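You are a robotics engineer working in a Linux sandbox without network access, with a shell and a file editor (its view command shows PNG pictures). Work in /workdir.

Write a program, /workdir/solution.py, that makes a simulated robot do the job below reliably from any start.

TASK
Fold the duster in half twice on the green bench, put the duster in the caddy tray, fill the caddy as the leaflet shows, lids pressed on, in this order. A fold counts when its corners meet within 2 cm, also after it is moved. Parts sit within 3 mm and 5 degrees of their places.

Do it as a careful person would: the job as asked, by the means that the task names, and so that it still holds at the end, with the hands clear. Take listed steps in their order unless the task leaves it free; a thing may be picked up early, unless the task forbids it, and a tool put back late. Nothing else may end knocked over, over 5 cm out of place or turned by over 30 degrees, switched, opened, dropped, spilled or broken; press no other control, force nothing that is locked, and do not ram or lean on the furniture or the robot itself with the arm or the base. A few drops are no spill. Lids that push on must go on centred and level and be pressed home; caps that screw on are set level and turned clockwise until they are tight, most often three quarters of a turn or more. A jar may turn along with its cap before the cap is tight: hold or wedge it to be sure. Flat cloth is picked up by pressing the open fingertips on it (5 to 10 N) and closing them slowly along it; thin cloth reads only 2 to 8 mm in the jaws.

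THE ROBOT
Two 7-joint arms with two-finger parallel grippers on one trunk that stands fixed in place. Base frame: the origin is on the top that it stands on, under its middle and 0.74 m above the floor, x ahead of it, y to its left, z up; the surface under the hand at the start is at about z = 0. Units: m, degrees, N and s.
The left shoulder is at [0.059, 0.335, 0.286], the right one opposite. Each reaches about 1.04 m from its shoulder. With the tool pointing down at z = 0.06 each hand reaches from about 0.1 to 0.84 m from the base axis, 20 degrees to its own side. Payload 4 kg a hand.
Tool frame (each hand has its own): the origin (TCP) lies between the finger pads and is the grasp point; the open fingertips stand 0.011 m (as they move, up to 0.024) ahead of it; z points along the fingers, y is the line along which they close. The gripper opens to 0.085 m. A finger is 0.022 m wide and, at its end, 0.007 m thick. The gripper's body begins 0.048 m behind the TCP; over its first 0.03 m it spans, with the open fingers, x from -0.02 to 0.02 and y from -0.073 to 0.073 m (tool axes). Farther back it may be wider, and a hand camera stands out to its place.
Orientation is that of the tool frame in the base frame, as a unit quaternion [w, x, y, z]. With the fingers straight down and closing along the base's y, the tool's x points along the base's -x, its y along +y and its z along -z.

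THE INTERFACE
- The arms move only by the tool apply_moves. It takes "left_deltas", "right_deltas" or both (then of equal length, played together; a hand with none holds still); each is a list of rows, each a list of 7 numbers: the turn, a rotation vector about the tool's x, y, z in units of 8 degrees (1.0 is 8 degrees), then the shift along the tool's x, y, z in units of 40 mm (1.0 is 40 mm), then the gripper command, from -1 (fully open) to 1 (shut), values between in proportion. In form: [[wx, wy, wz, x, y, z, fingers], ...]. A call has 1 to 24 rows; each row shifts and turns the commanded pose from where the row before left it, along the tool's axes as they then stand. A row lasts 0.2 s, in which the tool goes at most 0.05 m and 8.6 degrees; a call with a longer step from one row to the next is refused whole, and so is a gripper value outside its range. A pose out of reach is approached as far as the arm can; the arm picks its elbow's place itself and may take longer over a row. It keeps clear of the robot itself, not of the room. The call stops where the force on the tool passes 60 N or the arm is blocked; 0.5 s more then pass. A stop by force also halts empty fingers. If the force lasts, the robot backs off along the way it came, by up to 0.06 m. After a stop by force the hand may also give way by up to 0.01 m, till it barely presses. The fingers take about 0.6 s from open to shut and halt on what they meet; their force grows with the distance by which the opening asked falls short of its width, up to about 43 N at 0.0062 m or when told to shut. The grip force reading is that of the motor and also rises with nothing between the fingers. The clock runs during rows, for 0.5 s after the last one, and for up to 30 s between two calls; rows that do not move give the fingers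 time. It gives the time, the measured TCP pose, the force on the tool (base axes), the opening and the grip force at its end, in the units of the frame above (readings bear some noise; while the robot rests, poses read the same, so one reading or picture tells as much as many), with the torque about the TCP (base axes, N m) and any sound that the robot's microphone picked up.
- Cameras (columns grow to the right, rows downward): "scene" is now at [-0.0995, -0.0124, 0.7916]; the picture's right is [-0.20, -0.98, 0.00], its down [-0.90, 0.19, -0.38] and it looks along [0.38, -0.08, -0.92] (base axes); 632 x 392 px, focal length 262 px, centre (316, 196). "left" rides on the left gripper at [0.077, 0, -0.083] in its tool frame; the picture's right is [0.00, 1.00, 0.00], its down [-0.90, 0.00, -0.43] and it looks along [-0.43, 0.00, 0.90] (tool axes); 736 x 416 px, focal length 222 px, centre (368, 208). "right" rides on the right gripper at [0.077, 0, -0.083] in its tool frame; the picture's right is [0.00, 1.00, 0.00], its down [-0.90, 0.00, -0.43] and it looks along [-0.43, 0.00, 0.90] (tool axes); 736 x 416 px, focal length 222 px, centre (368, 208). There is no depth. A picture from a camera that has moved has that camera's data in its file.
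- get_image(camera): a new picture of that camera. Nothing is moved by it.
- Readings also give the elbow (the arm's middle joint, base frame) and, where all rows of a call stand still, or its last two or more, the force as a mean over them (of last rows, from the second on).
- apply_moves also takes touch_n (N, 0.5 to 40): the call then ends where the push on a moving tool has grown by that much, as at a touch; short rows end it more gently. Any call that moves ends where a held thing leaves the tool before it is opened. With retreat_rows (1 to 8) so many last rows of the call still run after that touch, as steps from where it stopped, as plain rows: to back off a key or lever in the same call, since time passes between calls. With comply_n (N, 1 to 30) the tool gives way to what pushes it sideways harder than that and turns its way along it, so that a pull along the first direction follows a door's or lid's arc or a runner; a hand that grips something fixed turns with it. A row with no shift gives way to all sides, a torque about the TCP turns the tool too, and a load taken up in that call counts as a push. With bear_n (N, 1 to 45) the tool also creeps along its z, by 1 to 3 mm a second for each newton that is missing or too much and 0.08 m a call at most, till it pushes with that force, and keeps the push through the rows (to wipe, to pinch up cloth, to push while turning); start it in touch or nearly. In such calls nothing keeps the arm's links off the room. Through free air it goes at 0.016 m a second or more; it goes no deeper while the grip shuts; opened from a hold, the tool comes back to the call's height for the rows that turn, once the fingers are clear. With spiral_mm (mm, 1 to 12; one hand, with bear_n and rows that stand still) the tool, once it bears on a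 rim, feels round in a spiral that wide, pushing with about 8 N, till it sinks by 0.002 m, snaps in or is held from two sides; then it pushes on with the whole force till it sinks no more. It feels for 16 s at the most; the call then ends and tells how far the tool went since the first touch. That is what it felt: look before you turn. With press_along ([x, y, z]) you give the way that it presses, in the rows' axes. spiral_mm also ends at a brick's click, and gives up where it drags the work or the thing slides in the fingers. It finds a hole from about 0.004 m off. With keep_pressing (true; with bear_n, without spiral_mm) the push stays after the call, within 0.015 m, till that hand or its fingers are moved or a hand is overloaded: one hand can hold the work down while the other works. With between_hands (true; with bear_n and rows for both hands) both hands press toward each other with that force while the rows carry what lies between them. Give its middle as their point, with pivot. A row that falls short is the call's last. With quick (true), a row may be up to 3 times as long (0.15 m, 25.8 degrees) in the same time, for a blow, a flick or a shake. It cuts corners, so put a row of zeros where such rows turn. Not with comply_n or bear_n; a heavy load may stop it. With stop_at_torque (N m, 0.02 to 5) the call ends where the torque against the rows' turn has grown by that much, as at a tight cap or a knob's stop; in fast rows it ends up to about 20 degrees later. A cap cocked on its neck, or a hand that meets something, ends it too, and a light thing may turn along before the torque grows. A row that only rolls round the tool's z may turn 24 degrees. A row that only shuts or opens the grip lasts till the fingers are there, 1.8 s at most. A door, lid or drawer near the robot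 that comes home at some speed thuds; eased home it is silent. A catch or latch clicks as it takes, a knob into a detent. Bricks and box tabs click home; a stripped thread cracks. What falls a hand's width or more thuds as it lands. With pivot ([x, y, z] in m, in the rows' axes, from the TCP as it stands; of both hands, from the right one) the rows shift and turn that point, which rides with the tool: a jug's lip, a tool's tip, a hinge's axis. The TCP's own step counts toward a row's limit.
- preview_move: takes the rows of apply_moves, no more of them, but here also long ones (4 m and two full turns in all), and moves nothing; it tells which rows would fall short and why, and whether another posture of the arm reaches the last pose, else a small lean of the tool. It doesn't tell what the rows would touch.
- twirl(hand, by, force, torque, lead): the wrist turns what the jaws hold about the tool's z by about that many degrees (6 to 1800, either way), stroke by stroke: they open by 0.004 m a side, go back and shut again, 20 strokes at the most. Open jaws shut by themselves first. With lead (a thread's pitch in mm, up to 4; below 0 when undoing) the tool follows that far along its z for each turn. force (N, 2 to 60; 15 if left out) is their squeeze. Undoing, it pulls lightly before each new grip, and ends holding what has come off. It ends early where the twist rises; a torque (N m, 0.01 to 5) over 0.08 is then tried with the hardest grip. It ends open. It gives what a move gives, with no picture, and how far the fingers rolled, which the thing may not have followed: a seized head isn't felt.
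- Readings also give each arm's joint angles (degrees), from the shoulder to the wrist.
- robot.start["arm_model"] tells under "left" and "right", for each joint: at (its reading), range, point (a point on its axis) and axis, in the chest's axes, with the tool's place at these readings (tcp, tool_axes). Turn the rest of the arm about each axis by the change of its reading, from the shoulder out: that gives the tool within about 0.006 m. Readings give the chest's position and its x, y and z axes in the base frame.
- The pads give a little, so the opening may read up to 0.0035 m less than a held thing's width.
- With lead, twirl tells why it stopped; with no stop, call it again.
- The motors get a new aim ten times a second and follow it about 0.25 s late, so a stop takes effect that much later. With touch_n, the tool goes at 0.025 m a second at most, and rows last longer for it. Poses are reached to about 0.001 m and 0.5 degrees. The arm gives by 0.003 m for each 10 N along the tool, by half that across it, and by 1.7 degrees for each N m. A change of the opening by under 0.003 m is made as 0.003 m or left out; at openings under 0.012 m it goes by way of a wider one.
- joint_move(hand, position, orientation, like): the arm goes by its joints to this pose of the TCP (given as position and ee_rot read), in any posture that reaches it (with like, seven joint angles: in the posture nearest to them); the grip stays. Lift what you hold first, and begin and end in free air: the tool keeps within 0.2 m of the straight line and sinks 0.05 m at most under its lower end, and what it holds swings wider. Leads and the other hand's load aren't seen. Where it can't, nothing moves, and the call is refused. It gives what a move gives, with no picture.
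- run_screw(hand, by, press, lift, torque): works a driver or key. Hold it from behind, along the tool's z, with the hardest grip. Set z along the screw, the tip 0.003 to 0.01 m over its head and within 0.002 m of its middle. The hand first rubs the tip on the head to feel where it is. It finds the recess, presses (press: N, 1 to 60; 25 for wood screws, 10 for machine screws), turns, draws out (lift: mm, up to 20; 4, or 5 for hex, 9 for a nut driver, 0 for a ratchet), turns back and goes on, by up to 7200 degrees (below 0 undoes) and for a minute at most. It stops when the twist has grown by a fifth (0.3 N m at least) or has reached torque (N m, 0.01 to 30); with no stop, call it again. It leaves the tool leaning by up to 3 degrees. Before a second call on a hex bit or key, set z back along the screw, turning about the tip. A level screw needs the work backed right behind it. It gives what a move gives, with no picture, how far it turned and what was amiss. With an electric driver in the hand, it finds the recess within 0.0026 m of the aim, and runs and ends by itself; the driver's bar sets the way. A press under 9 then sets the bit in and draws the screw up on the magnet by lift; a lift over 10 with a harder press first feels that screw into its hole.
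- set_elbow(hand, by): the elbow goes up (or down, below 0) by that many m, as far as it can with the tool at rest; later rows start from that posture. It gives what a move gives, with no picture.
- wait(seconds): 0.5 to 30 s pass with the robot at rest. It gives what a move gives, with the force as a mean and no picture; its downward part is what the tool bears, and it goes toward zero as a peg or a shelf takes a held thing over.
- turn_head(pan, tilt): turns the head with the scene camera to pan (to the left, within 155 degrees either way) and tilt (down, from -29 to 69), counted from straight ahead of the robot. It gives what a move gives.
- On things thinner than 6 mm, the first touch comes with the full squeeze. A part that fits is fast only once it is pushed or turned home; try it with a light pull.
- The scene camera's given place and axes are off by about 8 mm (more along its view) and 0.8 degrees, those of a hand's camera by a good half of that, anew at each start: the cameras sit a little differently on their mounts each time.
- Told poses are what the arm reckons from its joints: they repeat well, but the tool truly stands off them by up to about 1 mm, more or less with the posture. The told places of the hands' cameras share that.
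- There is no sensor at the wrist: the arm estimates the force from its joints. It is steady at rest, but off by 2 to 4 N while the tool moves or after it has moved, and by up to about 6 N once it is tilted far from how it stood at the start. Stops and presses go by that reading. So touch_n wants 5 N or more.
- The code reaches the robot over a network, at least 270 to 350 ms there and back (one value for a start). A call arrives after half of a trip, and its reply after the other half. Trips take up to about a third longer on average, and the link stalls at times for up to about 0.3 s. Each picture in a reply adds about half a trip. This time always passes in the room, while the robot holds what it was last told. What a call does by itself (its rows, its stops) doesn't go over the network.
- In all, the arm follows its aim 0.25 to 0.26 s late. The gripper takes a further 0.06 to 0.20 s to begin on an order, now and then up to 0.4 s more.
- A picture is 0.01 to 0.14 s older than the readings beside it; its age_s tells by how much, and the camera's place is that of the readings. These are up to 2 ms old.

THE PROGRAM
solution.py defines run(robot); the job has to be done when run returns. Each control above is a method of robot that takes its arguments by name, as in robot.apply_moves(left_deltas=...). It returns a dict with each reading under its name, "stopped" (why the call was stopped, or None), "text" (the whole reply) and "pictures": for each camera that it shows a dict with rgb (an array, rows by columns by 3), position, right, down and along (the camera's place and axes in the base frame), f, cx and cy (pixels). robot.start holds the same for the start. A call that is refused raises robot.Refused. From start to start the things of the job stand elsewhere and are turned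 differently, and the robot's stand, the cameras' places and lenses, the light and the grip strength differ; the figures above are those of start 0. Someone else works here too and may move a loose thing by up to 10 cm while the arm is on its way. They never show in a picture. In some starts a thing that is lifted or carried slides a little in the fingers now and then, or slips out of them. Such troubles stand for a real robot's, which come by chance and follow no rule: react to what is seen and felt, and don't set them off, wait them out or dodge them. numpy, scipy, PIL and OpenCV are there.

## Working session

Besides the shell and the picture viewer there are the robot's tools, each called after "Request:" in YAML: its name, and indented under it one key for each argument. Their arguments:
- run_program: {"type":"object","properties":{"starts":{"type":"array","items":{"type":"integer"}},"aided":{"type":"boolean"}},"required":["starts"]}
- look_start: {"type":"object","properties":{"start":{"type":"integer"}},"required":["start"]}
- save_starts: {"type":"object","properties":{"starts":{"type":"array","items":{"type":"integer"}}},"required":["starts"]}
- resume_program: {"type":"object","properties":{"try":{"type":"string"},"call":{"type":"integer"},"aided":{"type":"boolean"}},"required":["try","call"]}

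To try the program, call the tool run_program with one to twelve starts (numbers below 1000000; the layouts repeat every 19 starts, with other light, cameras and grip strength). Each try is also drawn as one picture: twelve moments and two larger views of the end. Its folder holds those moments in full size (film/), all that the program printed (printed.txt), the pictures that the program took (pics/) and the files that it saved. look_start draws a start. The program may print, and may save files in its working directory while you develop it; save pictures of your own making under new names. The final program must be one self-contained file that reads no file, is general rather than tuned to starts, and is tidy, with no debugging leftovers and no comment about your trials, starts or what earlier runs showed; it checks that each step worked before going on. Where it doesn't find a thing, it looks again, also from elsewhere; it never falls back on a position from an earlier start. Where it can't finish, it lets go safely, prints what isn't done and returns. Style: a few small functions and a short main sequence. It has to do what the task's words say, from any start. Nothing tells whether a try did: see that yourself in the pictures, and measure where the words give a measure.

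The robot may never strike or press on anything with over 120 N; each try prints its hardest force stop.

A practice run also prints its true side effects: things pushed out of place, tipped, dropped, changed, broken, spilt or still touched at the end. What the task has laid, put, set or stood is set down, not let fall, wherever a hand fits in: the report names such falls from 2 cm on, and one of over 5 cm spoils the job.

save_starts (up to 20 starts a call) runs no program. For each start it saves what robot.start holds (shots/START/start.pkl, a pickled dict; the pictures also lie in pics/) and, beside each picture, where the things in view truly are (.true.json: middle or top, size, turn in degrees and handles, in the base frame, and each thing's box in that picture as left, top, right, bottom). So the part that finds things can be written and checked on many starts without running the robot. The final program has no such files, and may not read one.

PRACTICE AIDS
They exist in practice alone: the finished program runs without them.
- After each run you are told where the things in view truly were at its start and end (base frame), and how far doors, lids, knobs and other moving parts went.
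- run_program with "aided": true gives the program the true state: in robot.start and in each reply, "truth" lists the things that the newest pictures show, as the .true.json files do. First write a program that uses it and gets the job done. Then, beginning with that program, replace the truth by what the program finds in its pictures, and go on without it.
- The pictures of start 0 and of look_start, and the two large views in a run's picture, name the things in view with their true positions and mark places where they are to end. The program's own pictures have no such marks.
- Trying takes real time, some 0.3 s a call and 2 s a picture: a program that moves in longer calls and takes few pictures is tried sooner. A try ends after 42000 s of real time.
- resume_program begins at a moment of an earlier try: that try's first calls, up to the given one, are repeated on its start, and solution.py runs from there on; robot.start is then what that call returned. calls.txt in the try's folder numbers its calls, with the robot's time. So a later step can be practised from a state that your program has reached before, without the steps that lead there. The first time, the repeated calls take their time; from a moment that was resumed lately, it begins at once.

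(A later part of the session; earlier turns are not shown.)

```bash
cd /workdir && ls && wc -l src/*.py && cat src/85_cloth.py
```

```text
__pycache__
calls.pkl
dev
pics
runs
shots
solution.py
src
start0
v
   120 src/10_geom.py
   117 src/20_arm.py
   252 src/30_rig.py
   117 src/40_see.py
   141 src/45_shape.py
    83 src/50_caddy.py
   157 src/55_parts.py
   153 src/60_plan.py
   152 src/70_fill.py
   207 src/80_cloth_see.py
   437 src/85_cloth.py
    66 src/90_main.py
  2002 total


# ---------------------------------------------------------------- handling the duster

TRAY = np.array([0, 0.079, 0.018])    # the middle of the tray's floor on the caddy


def beside(rig, x, y):
    """A place on the bench: x ahead of the robot, y to the left of the caddy's middle."""
    return np.array([x, rig.room.board[1, 3] + y, 0])


def on_bench(rig, view):
    return ground(rig, view.middle[None])[0] == 0


def over_tray(rig, points):
    return (np.abs(apply(inv(rig.room.caddy), points) - TRAY)[..., :2] < 0.108).all()


def stand_back(rig, y):
    rig.travel("right", pose(apply(rig.room.board, (-0.04, y, 0.2)), downward(-120)))


def stand_aside(rig):
    rig.travel("left", pose(beside(rig, 0.42, 0.5) + 0.25 * Z, downward(250, 25)))


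def overview(rig, middle):
    """Look at the whole duster from two places above it."""
    stand_back(rig, min(0.05, middle[1] - rig.room.board[1, 3] - 0.33))
    rig.jaws({"left": FULL_OPEN})
    for _ in range(3):
        spots = [level(middle, 0.25) + (-0.025, y, 0) for y in (-0.06, 0.06)]
        pictures = []
        for spot in sorted(spots, key=lambda spot: norm(spot - rig.tool("left")[:3, 3])):
            rig.travel("left", pose(spot.clip((0.3, -1, 0), (0.48, 1, 1)), downward(200, -15)))
            pictures.append(look(rig, "left"))
        view = TopView(pictures, middle)
        if over_tray(rig, view.middle):
            view = TopView(pictures, middle, height=0.022)
        if view.whole:
            return view
        middle = view.middle
    raise Trouble("the duster is partly hidden")


def holding(rig, holds, square=False):
    """Poses for a series of holds. The hands keep their slants, so they do not twist the cloth that they grip."""
    stances, shortfall = rig.stances(holds, square)
    if shortfall > 0.015:
        raise NoRoom("the hands have no room there")
    return stances


def upright(rig, tips, yaws, square=False):
    """The poses that put the fingertips of the left hand, or of both, on these points from above."""
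    return holding(rig, [{hand: (tip, yaw, 0, 0) for hand, tip, yaw in zip(HANDS, tips, yaws)}], square)[0]


def abreast(middle, height, line, close, tilt=0):
    """A hold for both hands at the ends of a line from the right one to the left one. Close together, both cameras stand outside.

    A tilt moves the wrists to the right of that line."""
    left, right = level(middle, height) + np.outer([0.5, -0.5], line)
    if close:
        return {"left": (left, bearing(line) + 180, 6, -tilt), "right": (right, bearing(line), 6, tilt)}
    return {"left": (left, bearing(line) + 180, 3, -tilt), "right": (right, bearing(line) + 180, -3, -tilt)}


def tips_of(rig, hands=HANDS):
    return np.array([apply(rig.tool(h), Z * fingertip(0)) for h in hands])


def carry(rig, stances, speed=0.1):
    """Move through these poses, and make sure that the cloth is still held."""
    rig.glide({h: [s[h] for s in stances] for h in stances[0]}, speed)
    if min(rig.width(h) for h in stances[0]) < 0.0008:
        raise Trouble("the duster is not in the fingers")


def come_down(rig, view, grips, onward, opening):
    """Bring the fingertips down on the cloth, unless it has moved since it was seen."""
    low = {h: shifted(f, Z * (0.005 + 0.011 * abs(f[2, 0]))) for h, f in grips.items()}
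    rig.jaws(dict.fromkeys(grips, min(opening, 0.025)))
    apart = {h: 0.03 * unit(level(f[:3, 3] - np.mean(list(grips.values()), axis=0)[:3, 3])) for h, f in grips.items()}
    rig.line_up({h: [shifted(low[h], 0.05 * Z + apart[h]), low[h], *(s[h] for s in onward)] for h in grips})
    hand = min(grips)
    close = TopView([look(rig, hand)], apply(grips[hand], Z * fingertip(0)), 0.04)
    agreement = np.mean((view.at(view.mask, close.points(np.argwhere(close.seen))) > 0.5) == close.mask[close.seen])
    log('  agree', round(agreement, 2))
    if agreement < 0.75:
        raise Trouble("the duster has moved")
    rig.jaws(dict.fromkeys(grips, opening))
    rig.glide({h: [low[h] @ pose(Z * (fingertip(0) - fingertip(opening)))] for h in grips}, 0.08)


def rub(rig, hands, opening, force, goals=None):
    """Press the fingertips on the cloth and close or open them slowly along it; the hands may meanwhile move to given poses."""
    start, count = rig.command(hands[0]), round(abs(rig.opening[hands[0]] - opening) / 0.0045)
    rig.opening.update(dict.fromkeys(hands, opening))
    rows = {h: np.c_[np.zeros((count + 4, 6)), np.pad(np.linspace(start, rig.command(h), count), (3, 1), "edge")] for h in hands}
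    for hand in goals or ():
        move = inv(rig.tool(hand)) @ goals[hand]
        rows[hand][4:-1, :6] = np.r_[Rotation.from_matrix(move[:3, :3]).as_rotvec(degrees=True) / 8, move[:3, 3] / 0.04] / (count - 1)
    with suppress(Slipped):    # layers that shift between the fingers
        rig.play(rows, bear_n=force)


def shut_on(rig, hands, force, goals=None):
    rub(rig, hands, 0, force, goals)
    rig.play(dict.fromkeys(hands, [[0] * 6 + [1]]))
    log('  shut', rig.robot.n, [(rig.width(h), round(angle_between(rig.tool(h)[:3, 2], -Z))) for h in hands])
    if min(rig.width(h) for h in hands) < 0.0008:
        raise Trouble("the fingers closed on nothing")


def on_top(rig, hands, force):
    """The reading at which hands that now touch nothing will press with this force."""
    return force + max(0, *(-rig.force(h) @ rig.tool(h)[:3, 2] for h in hands))


def pinch(rig, view, grips, onward):
    """Bring the open fingertips down to the cloth and take hold of it."""
    come_down(rig, view, grips, onward, 0.045)
    shut_on(rig, list(grips), 8)
    cnote(rig, 'pinched', grips)


def release(rig, stances, opening=0.016):
    """Open the fingers a little and move them off the cloth through these poses."""
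    rig.jaws(dict.fromkeys(stances[0], opening), 3)
    try:
        rig.glide({h: [s[h] for s in stances] for h in stances[0]}, 0.05)
    except Slipped:    # cloth that still leant on a finger
        rig.glide({h: [s[h] for s in stances[-2:]] for h in stances[0]}, 0.05)


def stepped(stance, *steps):
    return [{hand: shifted(frame, step) for hand, frame in stance.items()} for step in steps]


def drag_along(rig, view, spot, goal):
    """Press the shut fingertips on the cloth and draw it along the bench."""
    if ground(rig, spot[None])[0] > 0:
        raise NoRoom("that part of the duster is not on the bench")
    yaw = (bearing(spot - view.middle) - 35) % 180 + 125
    start, end = (upright(rig, [level(p, 0.001)], [yaw]) for p in (spot, goal))
    come_down(rig, view, start, [end], 0)
    rig.play({"left": [[0] * 6 + [1]] * 6}, bear_n=8)
    rig.glide({"left": [end["left"]]}, 0.09, bear_n=8)
    cnote(rig, 'slid', ['left'])
    rig.glide({"left": [shifted(rig.tool("left"), 0.07 * Z)]}, 0.08)


def draw_out(rig, view):
    """Draw the duster along by a corner, which pulls out what lies loose or trails under it. A heap is drawn away from the robot."""
    goals = [beside(rig, *place) for place in ((0.65, 0.35), (0.65, 0.56), (0.28, 0.56), (0.26, 0.35), (0.28, 0.23), (0.42, 0.23))]
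    choices = [(corner, goal, 1.6 if corner.hemmed else 0.6 + 0.4 * view.hemmed_at(corner.point)) for corner in view.corners for goal in goals]
    choices += [(view.corner_towards(unit(level(goal - view.middle))), goal, 0.3) for goal in goals]
    choices += [(corner, (corner.point + 0.12 * unit(corner.point - view.middle)).clip(beside(rig, 0.25, 0.215), beside(rig, 0.66, 0.58)), 1.6)
                for corner in view.corners if corner.hemmed and view.open]

    def promise(corner, goal, worth):
        way = level(goal - corner.point)
        outward = np.interp(angle_between(way, corner.point - view.middle), [50 + 30 * view.heaped, 90], [1, 0])
        loose = 5 + 1000 * view.slack(corner) if view.open else 50 + 300 * view.heaped * unit(way)[0]
        return worth * outward * (loose + np.maximum(-view.folds() @ unit(way), 0).sum()) * min(norm(way), 0.24)

    for corner, goal, _ in sorted(choices, key=lambda choice: -promise(*choice))[:12]:
        with suppress(NoRoom):
            log('  drag', mm(corner.point[:2] - beside(rig, 0, 0)[:2]), mm(goal[:2] - beside(rig, 0, 0)[:2]))
            drag_along(rig, view, corner.point + 0.014 * unit(corner.sides.sum(axis=0)), goal)
            return level(goal) + 0.13 * unit(level(view.middle - goal))
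    raise NoRoom("the duster is out of reach")


def push_in(rig, view):
    """Push the duster inward where it is tucked under. What lies below clings to the bench and rolls out."""
    edge, inward = view.tuck()
    log('ACT B')
    drag_along(rig, view, edge + 0.012 * inward, edge + 0.082 * inward)
    return view.middle


def roomiest(rig, view):
    """The spot on the duster where the fingers have most room."""
    spots = view.points(np.argwhere(grown(view.mask, -12))[::50])
    return spots[np.argmax(rig.gaps(spots[:, None] * [1, 1, 0] + 0.05 * Z, 0).clip(max=0.045) - 0.02 * norm(beside(rig, 0.3, 0.4) - spots))]


def hang(rig, spot, yaw):
    """Lift the duster by one spot till it falls open, and trail it onto the bench."""
    spot = level(spot, ground(rig, spot[None])[0] + 0.04)
    trail = [(beside(rig, x, 0.41) + z * Z, 270, 0, 0) for x, z in ((0.26, 0.39), (0.27, 0.335), (0.56, 0.04), (0.62, 0.012))]
    above, *moves = (holding(rig, [{"left": hold}])[0] for hold in [(spot, yaw, 0, 0), (level(spot, 0.15), yaw, 0, 0), *trail])
    rig.jaws({"left": 0.035})
    rig.travel("left", above["left"], *(move["left"] for move in moves))
    rig.glide({"left": [shifted(above["left"], -0.055 * Z)]}, 0.015, touch_n=6)
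    shut_on(rig, ["left"], 7)
    log('ACT H%d' % yaw + mm([rig.width('left') * 10]))
    carry(rig, moves[:2], 0.15)
    cnote(rig, 'hung', ['left'])
    carry(rig, moves[2:], 0.12)
    release(rig, stepped(moves[-1], 0.06 * Z), 0.025)
    return beside(rig, 0.48, 0.4)


def edge_pairs(view, fussy):
    """Pairs of corners or of other points on one edge, for the left and the right hand. The best come first."""
    ends, pairs = [c for c in view.corners if c.hemmed], []
    if not (fussy and view.heaped):
        ends += view.hem_ends()
    for left, right in itertools.permutations(ends, 2):
        line, whole = left.point - right.point, left.hemmed and right.hemmed
        (a, a_in), (b, b_in) = left.sides_by(-line), right.sides_by(line)
        if (0.115 + 0.015 * fussy < norm(line) < 0.31 and -10 < bearing(line) < 150 and max(angle_between([a, -b], -line)) < 40
                and a_in @ b_in > 0 and (whole or view.one_hem(left.point, right.point))):
            if (plain := view.plain(left, a, a_in) and view.plain(right, b, b_in)) or not fussy:
                pairs.append((abs(bearing(line) - 90) / 100 - 0.2 * a_in[0] - 2 * plain - whole - 6 * norm(line), left, right))
    return [pair[1:] for pair in sorted(pairs, key=lambda pair: pair[0])[:10]]


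def stretch(rig, held, widest):
    """Part the hands until the cloth between them is taut; gives a span that is just short of that."""
    if not rig.glide({h: [frame] for h, frame in held(widest).items()}, 0.02, touch_n=7):
        return widest
    span = norm(np.subtract(*tips_of(rig))) - 0.008
    carry(rig, [held(span)])
    return span


def smooth_out(rig, way):
    """Open the pinches on the bench, so that the fingertips wipe them flat."""
    rub(rig, HANDS, 0.045, on_top(rig, HANDS, 4), {h: shifted(rig.tool(h), 0.022 * way) for h in HANDS})
    with suppress(Slipped):
        rig.glide({h: [shifted(rig.tool(h), 0.02 * Z)] for h in HANDS}, 0.05)
    rig.glide({h: [raised(rig.tool(h), 0.085)] for h in HANDS}, 0.08)


def spread(rig, view, left, right):
    """Hang the duster up by two points near one edge, and lay it out flat. At the end the hands go back, so that the edge falls forward."""
    line = left.point - right.point
    sides = np.array([left.sides_by(-line), right.sides_by(line)])
    tips = np.array([level(left.point), level(right.point)]) + 0.02 * sides[:, 0] + 0.045 * sides[:, 1]
    whole, close, first = left.hemmed and right.hemmed, norm(tips[0] - tips[1]) < 0.125, norm(tips[0] - tips[1])
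    first, widest = np.clip(first, 0.15 * whole, 0.244), 0.244
    yaws = np.array([bearing(line) + (bearing(side) - bearing(line) + 90) % 180 + 90 for side in sides[:, 0]]) - [0, 180 * close]
    way = heading(5) * np.sign(np.cross(line, sides[:, 1].sum(axis=0))[2])
    start = np.minimum(beside(rig, 0.44, 0.455), (1, 0.305, 0)) - 0.195 * way

    def held(span, *path):
        return holding(rig, [abreast(start + gone * way, height, span * heading(95), close) for gone, height in path], square=len(path) > 1)

    def top(span):
        return held(span, (0, 0.282))[0]

    def down(span):
        return [*(held(span, point)[0] for point in ((0.005, 0.242), (0.04, 0.217), (0.08, 0.187))),
                *held(span, (0.235, 0.055), (0.275, 0.042), (0.272, 0.03), (0.247, 0.006), (0.269, 0.006))]

    midway = holding(rig, [abreast((tips.mean(axis=0) + start) / 2, 0.19, first * unit(unit(line) + Y), close)])[0]
    up = [upright(rig, tips + 0.04 * Z, yaws), midway, top(first)]
    onward = [*up, top(widest), *down(widest)]
    pinch(rig, view, upright(rig, tips, yaws, square=True), onward)
    log('ACT', ('S' if whole else f's{first * 100:.0f}') + f"{'+' if way[0] > 0 else '-'}" + mm([rig.width(h) * 10 for h in HANDS]))
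    carry(rig, up, 0.12)
    span = stretch(rig, top, widest) if first < widest - 0.01 else widest
    cnote(rig, f'up {first:.3f} {span:.3f} {way[0]:.0f}', HANDS)
    carry(rig, down(span)[:-1])
    smooth_out(rig, way)
    return start + 0.2 * way


def halving(rig, tips, end, angle):
    """Poses that grip the cloth at both ends of a line across its middle, lift it, lay it down on its side, and leave it.

    It lands at a slant and is dragged to its end, so that its layers stay taut."""
    middle, line, back = tips.mean(axis=0), tips[0] - tips[1], heading(angle + 90)
    start, close, turned = end + 0.19 * back, norm(line) < 0.135, norm(line) * heading(angle)
    trail = (0.19, 0.165, 17), (0.18, 0.142, 17), (0.125, 0.12, 17), (0.095, 0.096, 25), (0.04, 0.04, 35), (0, 0.013, 35)
    path = [(middle, 0, line, 0), (middle, 0.05, line, 0), ((middle + start) / 2, 0.17, line, 8),
            (start, 0.17, norm(line) * unit(line + turned), 17), *((end + left * back, height, turned, tilt) for left, height, tilt in trail)]
    grips, *moves = holding(rig, [abreast(*place, close, tilt) for *place, tilt in path], square=True)
    log('  leans', [round(np.degrees(np.arcsin(f[:3, 2] @ unit(line)))) for f in grips.values()])
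    return grips, moves[:4], moves[4:], stepped(moves[-1], -0.022 * back, 0.02 * Z - 0.022 * back, 0.06 * Z)


def lay(rig, up, down, off):
    carry(rig, up)
    cnote(rig, 'hung', HANDS)
    carry(rig, down, 0.08)
    cnote(rig, 'laid', HANDS)
    release(rig, off)


def fold_once(rig, view):
    """Fold the duster in half: pick it up by both ends of its middle line, and lay it down on its side."""
    ends, end = view.middle_line, np.minimum(beside(rig, 0.425, 0.4), (1, 0.243, 0))
    grips, up, down, off = halving(rig, ends + np.outer([-0.02, 0.02], unit(ends[0] - ends[1])), end, 45)
    pinch(rig, view, grips, up + down + off)
    lay(rig, up, down, off)
    return end + 0.06 * heading(120)


def take_both_layers(rig, grips):
    """Pinch the doubled duster at its crease, and lift that to raise both layers into a ridge for the other hand.

    That hand starts off the middle, which leaves more of the outer layer on the side that has to go round underneath."""
    aside = 0.005 * unit(np.cross(Z, grips["left"][:3, 3] - grips["right"][:3, 3]))
    for hand, opening, least, forces in (("right", 0.045, 0.0022, (7, 10, 10)), ("left", 0.04, 0.0031, (5, 8, 10))):
        for force in forces:
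            rig.jaws({hand: opening})
            if hand == "left":
                for mover, step in (("right", 0.03 * Z), ("right", 0.003 * Z), ("left", 0.005 * Z + aside)):
                    rig.glide({mover: [shifted(grips[mover], step)]}, 0.05)
            shut_on(rig, [hand], force := on_top(rig, [hand], force), {hand: shifted(rig.tool(hand), -aside * (hand == "left"))})
            if rig.width(hand) >= least:
                break
            log('ACT regrip' + hand[0])
            rub(rig, [hand], opening, force)
            rig.glide({hand: [shifted(grips[hand], (0.04 if hand == "left" else 0.006) * Z)]}, 0.05)
        else:
            raise Trouble("the fingers hold only one layer of the duster")
    cnote(rig, 'pinched', HANDS)


def fold_again(rig, view):
    """Fold the doubled duster across."""
    ends = (view.quad + np.roll(view.quad, -1, axis=0))[np.argsort(view.size)[2:]] / 2
    ends, end = ends[np.argsort(ends @ view.folds().sum(axis=0))], beside(rig, (rig.room.board[0, 3] + 0.39) / 2, 0.31)
    grips, up, down, off = halving(rig, ends + np.outer([-0.025, 0.012], unit(ends[0] - ends[1])), end, 88)
    come_down(rig, view, grips, up + down + off, 0.045)
    rig.glide({"left": [shifted(rig.tool("left"), 0.04 * Z)]}, 0.08)
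    take_both_layers(rig, grips)
    lay(rig, up, down, off)
    return end + 0.06 * heading(170)


def stow(rig, view):
    """Draw the folded duster into the tray by the corner at which all its layers are joined."""
    corner = view.quad[np.argmax(view.quad @ view.folds().sum(axis=0))]
    way = unit(level(corner - view.middle))

    def held(point, height, angle, tilt):
        return {"right": (level(point, height), angle + 270, 0, -tilt)}

    path = (-0.1, 0.175, 0.09, -70, 20), (-0.08, 0.072, 0.09, -62, 25), (0.002, 0.031, 0.06, -34, 28), (0.05, 0.022, 0.031, -38, 25)
    grip, shut, *moves = holding(rig, [held(corner - 0.009 * way, 0, bearing(way), 5), held(corner - 0.027 * way, 0.005, bearing(way), 15),
                                       held(corner, 0.03, bearing(way), 15),
                                       *(held(apply(rig.room.caddy, (x, y, 0)), *rest) for x, y, *rest in path)], square=True)
    off = stepped(moves[-1], 0.008 * heading(-45), 0.012 * heading(-45) + 0.02 * Z, 0.06 * Z)
    stand_aside(rig)
    come_down(rig, view, grip, moves + off, 0.042)
    shut_on(rig, ["right"], 5, shut)
    carry(rig, moves[:3], 0.08)
    carry(rig, moves[3:], 0.07)
    cnote(rig, 'laid', ["right"], 'right')
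    release(rig, off)
    return apply(rig.room.caddy, TRAY)


def put_down(rig):
    """Lower whatever the fingers still hold, and let go of it."""
    with suppress(Trouble):
        if hands := [h for h in HANDS if rig.opening[h] == 0 and rig.width(h) > 0.0008]:
            if (drop := tips_of(rig, hands)[:, 2].min() - 0.012) > 0.003:
                rig.glide({h: [shifted(rig.tool(h), -drop * Z)] for h in hands}, 0.025, touch_n=6)
    for hand in HANDS:
        let_go(rig, hand)


def lift_open(rig, view, attempt):
    """Open the duster by lifting it: by two corners, or by one, or else by any spot."""
    if on_bench(rig, view):
        for left, right in edge_pairs(view, True):
            if left.hemmed and right.hemmed:
                with suppress(NoRoom):
                    return spread(rig, view, left, right)
        for corner in sorted(view.corners, key=lambda c: -sum(view.plain(c, *sides) for sides in (c.sides, c.sides[::-1]))):
            if corner.hemmed:
                with suppress(NoRoom):
                    inward = unit(corner.sides.sum(axis=0))
                    return hang(rig, corner.point + 0.028 * inward, (bearing(inward) - 35) % 180 + 125)
    with suppress(NoRoom):
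        return hang(rig, roomiest(rig, view), 200)
    return draw_out(rig, view)


def flatten_and_fold(rig, view, attempt):
    """Drag the duster about for as long as that opens it further, and fold it once it lies flat. If it will not, lift it."""
    widest, idle = view.area, 0
    while on_bench(rig, view):
        if view.middle_line is not None and view.flaws() <= (idle > 2) * (1 + (attempt > 4)):
            with suppress(NoRoom):
                return fold_once(rig, view)
        if idle > (4 if view.open and view.hem_depth() < 0.02 else 0):
            break
        with suppress(NoRoom):
            view = overview(rig, (push_in if idle % 2 and view.tuck() else draw_out)(rig, view))
            vnote(rig, view)
        widest, idle = max(widest, view.area), 0 if view.area > widest + 0.03 else idle + 1
    return lift_open(rig, view, attempt)


def advance(rig, view, attempt):
    """Take the next step with the duster, going by how it lies. Gives where it should be afterwards."""
    if view.layers and on_bench(rig, view):
        with suppress(NoRoom):
            return stow(rig, view) if view.layers == 4 else fold_again(rig, view)
    return flatten_and_fold(rig, view, attempt)


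def spot_duster(rig):
    """Roughly where the duster is, by the head's camera."""
    for pan in (None, 25, -25, 60, -60):
        if pan:
            rig.state = rig.robot.turn_head(pan=pan, tilt=66)
        with suppress(Trouble):
            return TopView([look(rig, "scene")], beside(rig, 0.42, 0.1), 0.65).middle
    raise Trouble("the duster is not in view")


def do_duster(rig, middle):
    """Spread the duster, fold it twice and put it in the tray; what is seen to have gone wrong is done again."""
    for attempt in range(24):
        try:
            middle, view = None, overview(rig, spot_duster(rig) if middle is None else middle)
            vnote(rig, view)
            if view.layers == 4 and over_tray(rig, view.quad):
                return
            middle = advance(rig, view, attempt)
        except Trouble as trouble:
            log('TROUBLE', trouble)
            print(f"duster: {trouble}; trying again")
            put_down(rig)
    raise Trouble("the duster is not folded and in the tray")
```

```bash
cd /workdir && cat src/80_cloth_see.py && cat src/90_main.py
```

```text
# ---------------------------------------------------------------- seeing the duster

SIDE = 0.292
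CELL = 0.001


@dataclass
class Corner:
    """A corner of the duster's outline, with the directions of the two sides that leave it."""
    point: np.ndarray
    sides: np.ndarray
    hemmed: bool = False

    def sides_by(self, direction):
        """Its sides, first the hem that runs more nearly in this direction."""
        return self.sides[np.argsort(-self.sides @ direction)] if self.hemmed else self.sides


class TopView:
    """The duster seen from straight above. What is not at the given height shifts between pictures and drops out."""

    def __init__(self, pictures, middle, reach=0.3, height=0.002):
        steps = np.arange(-reach, reach, CELL)
        self.origin = level(middle, height) - [reach, reach, 0]
        grid = level(middle, height) + np.stack(np.meshgrid(steps, steps, [0], indexing="ij"), -1)[:, :, 0]
        pixels = [p.project(grid) for p in pictures]
        seen = np.array([grown(p.free, -2)[p.cells(px)] for p, px in zip(pictures, pixels)])
        rgb = np.array([sample(cv2.GaussianBlur(p.rgb, (0, 0), 0.5), px) for p, px in zip(pictures, pixels)])
        warmth = np.where(seen, (np.maximum(rgb[..., 0], 1.22 * rgb[..., 1]) + 0.04) / (rgb[..., 2] + 0.04), 9).min(axis=0)
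        beside = ndimage.minimum_filter(cv2.blur(warmth, (5, 5)), 13)
        warm = (warmth > np.minimum(1.15 + 0.72 * beside, 2.45)) & grown(grown(warmth > 2.45, -2), 7) & seen.any(axis=0)
        red = rgb @ np.float32([1.67, -2.4, 1.15]) / (rgb[..., 0] + 0.15)    # nothing for any mix of yellow and green
        found = blobs(grown(grown(warm, -1), 1), 600)
        if not found:
            raise Trouble("the duster is not in view")
        self.mask = ndimage.binary_fill_holes(grown(grown(found[0], 4), -4))
        self.whole = np.pad(seen.any(axis=0)[3:-3, 3:-3], 3)[grown(self.mask, 3)].all()
        self.seen = seen.any(axis=0)
        self.flat_hem = np.where(seen, red, 1).min(axis=0)
        self.any_hem = np.where(seen, red, 0).max(axis=0)
        self.light = np.where(seen, rgb[..., 1] / np.median(rgb[:, self.mask, 1], axis=1)[:, None, None], 9).min(axis=0)
        self.middle = self.points(np.argwhere(self.mask)).mean(axis=0)
        self.area = self.mask.sum() * (CELL / SIDE) ** 2    # as a share of the flat duster's
        self.heaped, self.open = self.area < 0.35, self.area > 0.6
        ring = max(cv2.findContours(self.mask.astype(np.uint8), cv2.RETR_EXTERNAL, cv2.CHAIN_APPROX_NONE)[0], key=len)
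        ring = ndimage.gaussian_filter1d(self.points(ring[:, 0, ::-1]), 1.5, axis=0, mode="wrap")
        run = np.r_[0, np.cumsum(norm(np.diff(ring, axis=0)))]
        self.outline = np.transpose([np.interp(np.arange(0, run[-1], CELL), run, column) for column in ring.T])

    def points(self, cells):
        return self.origin + np.c_[cells * CELL, np.zeros(len(cells))]

    def at(self, image, points):
        return sample(image, (points - self.origin)[..., 1::-1] / CELL)

    def corner(self, i, near, far):
        """Where the outline's stretches from near to far cells before and after its point i meet."""
        ends = self.outline[(i + np.array([[near, far], [-near, -far]])) % len(self.outline)]
        sides = unit(ends[:, 1] - ends[:, 0])
        along = np.linalg.lstsq(sides.T * [1, -1], ends[1, 0] - ends[0, 0], rcond=None)[0]
        return Corner(ends[0, 0] + along[0] * sides[0], sides)

    def corner_towards(self, direction):
        return self.corner(np.argmax(self.outline @ direction), 14, 45)

    @cached_property
    def corners(self):
        """The outline's right-angled corners. A hemmed one is a true corner of the cloth that lies flat on the bench."""
        steps = unit(self.outline - np.roll(self.outline, 12, axis=0))
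        bend = np.cross(steps, np.roll(steps, -12, axis=0))[:, 2]
        corners = []
        for i in np.flatnonzero((bend > 0.75) & (bend == ndimage.maximum_filter1d(bend, 25, mode="wrap"))):
            corner = self.corner(i, 5, 19)
            along, depth = np.meshgrid(np.arange(0.005, 0.02, 0.002), np.arange(0.001, 0.006, 0.001))
            hem = [self.at(self.flat_hem, corner.point + along[..., None] * a + depth[..., None] * b).max(axis=0).mean()
                   for a, b in (corner.sides, corner.sides[::-1])]
            hemmed = self.hemmed_at(corner.point) if self.open else min(hem) > max(0.22, 0.65 * max(hem))
            if abs(angle_between(*corner.sides) - 95) < 18 and norm(corner.point - self.outline[i]) < 0.006:
                corners.append(replace(corner, hemmed=hemmed))
        return corners

    @cached_property
    def quad(self):
        """Where four straight sides fitted to the outline meet: near right, near left, far left and far right."""
        centre, _, angle = cv2.minAreaRect(np.float32(self.outline[:, :2] / CELL))
        local = ((self.outline - level(centre) * CELL) @ turn(Z, (angle + 45) % 90 - 45))[:, :2]
        local /= local.max(axis=0)
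        lines = []
        for k, sign in ((1, -1), (0, -1), (1, 1), (0, 1)):
            side = self.outline[(sign * local[:, k] > np.abs(local[:, 1 - k])) & (np.abs(local[:, 1 - k]) < 0.85)]
            dx, dy, x, y = cv2.fitLine(np.float32(side[:, :2] / CELL), cv2.DIST_HUBER, 0, 0.01, 0.01).ravel()
            lines.append(np.cross((x, y, 1), (dx, dy, 0)))
        meetings = np.cross(lines, np.roll(lines, -1, axis=0))
        return meetings / meetings[:, 2:] * [CELL, CELL, 0]

    @property
    def size(self):
        """The lengths of the near, left, far and right side."""
        return norm(np.roll(self.quad, -1, axis=0) - self.quad)

    @property
    def blunt(self):
        """How much each corner falls short of the straight sides."""
        return norm(self.outline[:, None, :2] - self.quad[:, :2]).min(axis=0)

    @property
    def waviness(self):
        """How far the outline strays from the straight sides, away from the corners."""
        ends = np.roll(self.quad, -1, axis=0)
        off = np.abs(np.cross(unit(ends - self.quad), self.outline[:, None] - ends)[..., 2]).min(axis=1)
        return off[norm(self.outline[:, None] - self.quad).min(axis=1) > 0.03].max(initial=0)

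    def hem_depth(self):
        """How far inside the outline a hem lies at most."""
        depth = ndimage.distance_transform_edt(self.mask)[self.any_hem > 0.25]
        return np.sort(np.r_[np.zeros(20), depth])[-20] * CELL

    @cached_property
    def rim(self):
        """For each millimetre of the outline its outward normal, and whether it shows a hem."""
        normals = np.cross(unit(np.roll(self.outline, -4, axis=0) - np.roll(self.outline, 4, axis=0)), Z)
        hem = np.max([self.at(self.any_hem, self.outline - inset * normals) for inset in np.arange(-0.002, 0.008, 0.001)], axis=0)
        return normals, hem > 0.2

    def hemmed_at(self, point):
        return np.roll(self.rim[1], 19 - np.argmin(norm(self.outline - point)))[:39].mean() > 0.88

    def folds(self):
        """The normals of those parts of the outline that show no hem."""
        return self.rim[0][~self.rim[1]]

    def tuck(self):
        """The fold in the outline that is nearest to a corner, as a point and the way inward; None if it is hemmed all round."""
        normals, hemmed = self.rim
        bare = self.outline[~ndimage.maximum_filter1d(hemmed, 7, mode="wrap")]
        if len(bare) == 0:
            return None
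        near = ~hemmed & (norm(self.outline - bare[norm(bare[:, None] - self.quad).min(axis=1).argmin()]) < 0.025)
        return self.outline[near].mean(axis=0), -unit(normals[near].sum(axis=0))

    def slack(self, corner):
        """By how much the distances from a corner to the other true corners miss those of a flat duster."""
        spans = np.array([norm(other.point - corner.point) for other in self.corners if other.hemmed])
        return np.abs(spans[:, None] - SIDE * np.sqrt([0, 1, 2])).min(axis=1).sum() * corner.hemmed

    def flaws(self):
        """2 if a corner is missing, 1 if the duster is only creased or tucked under, 0 if it lies quite flat."""
        return 2 if sum(corner.hemmed for corner in self.corners) < 4 else int(self.area < 0.95 or self.tuck() is not None)

    def hem_ends(self):
        """Where straight stretches of hem begin along the outline, as if the cloth had corners there."""
        normals, hemmed = self.rim
        for sign in (1, -1):
            ahead = (np.arange(len(hemmed))[:, None] + sign * np.arange(40)) % len(hemmed)
            outward = unit(normals[ahead].sum(axis=1))
            straight = (hemmed[ahead] & (angle_between(normals[ahead], outward[:, None]) < 35)).mean(axis=1) > 0.85
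            for i in np.flatnonzero(straight & ~np.roll(straight, sign)):
                for j in ahead[i, [16, 36]]:
                    yield Corner(self.outline[j], np.array([sign * np.cross(Z, outward[j]), -outward[j]]))

    def one_hem(self, a, b):
        """Whether the outline runs as one hem, fairly straight, between these two of its points."""
        i, j = sorted(np.argmin(norm(self.outline - point)) for point in (a, b))
        between = min(self.rim[1][i:j], np.r_[self.rim[1][j:], self.rim[1][:i]], key=len)
        return between.mean() > 0.8 and norm(a - b) > 0.85 * CELL * len(between)

    def plain(self, corner, along, inward):
        """Whether the cloth shows no other edge or fold where a pinch beside a corner would take it."""
        depths = np.arange(0.014, 0.07, 0.002)[:, None]
        patch = corner.point + depths * inward + np.arange(0.014, 0.03, 0.002)[:, None, None] * along
        beyond = corner.point + depths * inward - (0.005 + 0.25 * depths) * along
        shading = self.at(self.light, patch).mean(axis=0)
        return (self.at(self.mask, patch).min() > 0.5 and self.at(self.any_hem, patch).max() < 0.25
                and np.abs(shading[3:] - shading[:-3]).max() < 0.07 and not (corner.hemmed and self.at(self.mask, beyond).any()))

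    def flat_from(self, edge, sides):
        """Whether a whole edge lies flat, and the sides that leave it in these directions do so to beyond their middles."""
        along, inward, steps = unit(edge[1] - edge[0]), unit(sides.sum(axis=0)), np.linspace(0, 1, 60)[:, None]

        def border(image, inset):
            a, b = edge + inset * (inward + [along, -along])
            return self.at(image, np.concatenate([a + 0.165 * steps * sides[0], b + 0.165 * steps * sides[1], a + steps * (b - a)]))

        hem = np.max([border(self.any_hem, inset) for inset in np.arange(-0.003, 0.009, 0.001)], axis=0)
        shading = self.at(self.light, edge[0] + steps * (edge[1] - edge[0]) + np.arange(0.012, 0.11, 0.002)[:, None, None] * inward)
        return (abs(norm(edge[1] - edge[0]) - SIDE) < 0.012 and np.abs(angle_between(sides, along) - 90).max() < 7
                and border(self.mask, 0.008).min() > 0.5 > border(self.mask, -0.008).max() and np.mean(hem > 0.2) > 0.92
                and np.median(np.abs(shading[3:] - shading[:-3]).max(axis=0)) < 0.14)

    @cached_property
    def middle_line(self):
        """The ends of the line for the first fold, if one half of the duster lies flat; else None."""
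        for edge, other in (self.quad[[[2, 3], [1, 0]]], self.quad[[[1, 0], [2, 3]]]):
            if self.flat_from(edge, unit(other - edge)):
                return edge + SIDE / 2 * unit(other - edge)
        return None

    @cached_property
    def layers(self):
        """2 or 4 if the duster lies neatly folded once or twice; else None."""
        for layers, sizes, short in ((2, (1, 1, 2, 2), 0.021), (4, (1, 1, 1, 1), 0.016)):
            if (self.waviness < 0.012 and self.hem_depth() < short
                    and np.abs(np.sort(self.size) - np.multiply(sizes, SIDE / 2) - 0.003).max() < 0.014):
                return layers
        return None


# ---------------------------------------------------------------- the job

def spot_caddy(rig):
    """Roughly where the caddy is, by the head's camera."""
    for pan in (None, -20, 20, -55, 55):
        if pan:
            rig.state = rig.robot.turn_head(pan=pan, tilt=66)
        with suppress(Trouble):
            return search_station([look(rig, "scene")], (0.42, -0.1, 0), 0.3, 0.012)
    raise Trouble("the caddy is not in view")


def take_bearings(rig, hand, doubt):
    """Look at the caddy from several sides, to learn where it is and how the hand's camera sits. Gives the pictures."""
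    for lower in (0, 0.015, -0.02):
        pictures, tools = zip(*[(view(rig, hand, np.subtract(place, (0, 0, lower, 0, 0))), rig.tool(hand)) for place in SURVEY[hand]])
        with suppress(Trouble):
            if doubt > 0.01:
                rig.room.caddy = search_station(pictures, rig.room.caddy[:3, 3], 0.04, 0.004)
            calibrate(rig, hand, pictures, tools, doubt)
            return pictures
    raise Trouble(f"the caddy is not clearly seen by the {hand} hand")


def look_round(rig):
    """Find the caddy, the leaflet and the parts. Gives where the duster is."""
    caddy = spot_caddy(rig)
    rig.room, rig.parts = Room(caddy, caddy), leaflet_parts()
    duster = spot_duster(rig)
    clear_of_shelf = (caddy[0, 3] + 0.02, 1, 1)
    rig.glide({h: [pose(np.minimum(level(rig.tool(h)[:3, 3], 0.24), clear_of_shelf), downward())] for h in HANDS})
    rig.travel("left", pose(beside(rig, 0.4, 0.5) + 0.2 * Z, downward(0, -15)))
    pictures = take_bearings(rig, "right", 0.02)
    find_leaflet(rig.room, pictures)
    survey(rig, rig.parts, pictures)
    stand_back(rig, -0.3)
    take_bearings(rig, "left", 0.0005)
    rig.travel("left", pose(level(duster, 0.25) - 0.06 * Y, downward(200, -15)))
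    return duster


def fill_caddy(rig):
    """Put every part in its place, in the leaflet's order."""
    stand_aside(rig)
    survey(rig, rig.parts)
    for part in rig.parts:
        fit_part(rig, part)
    let_go(rig, HAND)
    xnote(rig)


def run(robot):
    robot = Spy(robot)  #dev
    rig, left_to_do = Rig(robot), "fold the duster and put it in the tray, fill the caddy"
    try:
        do_duster(rig, look_round(rig))
        left_to_do = "fill the caddy"
        fill_caddy(rig)
        print("The duster lies folded in the tray and the caddy is filled.")
    except Trouble as trouble:
        log('END', trouble)
        put_down(rig)
        print(f"Not done: {left_to_do} ({trouble}).")
    except Exception: import traceback; log('CRASH', traceback.format_exc())  #dev
```

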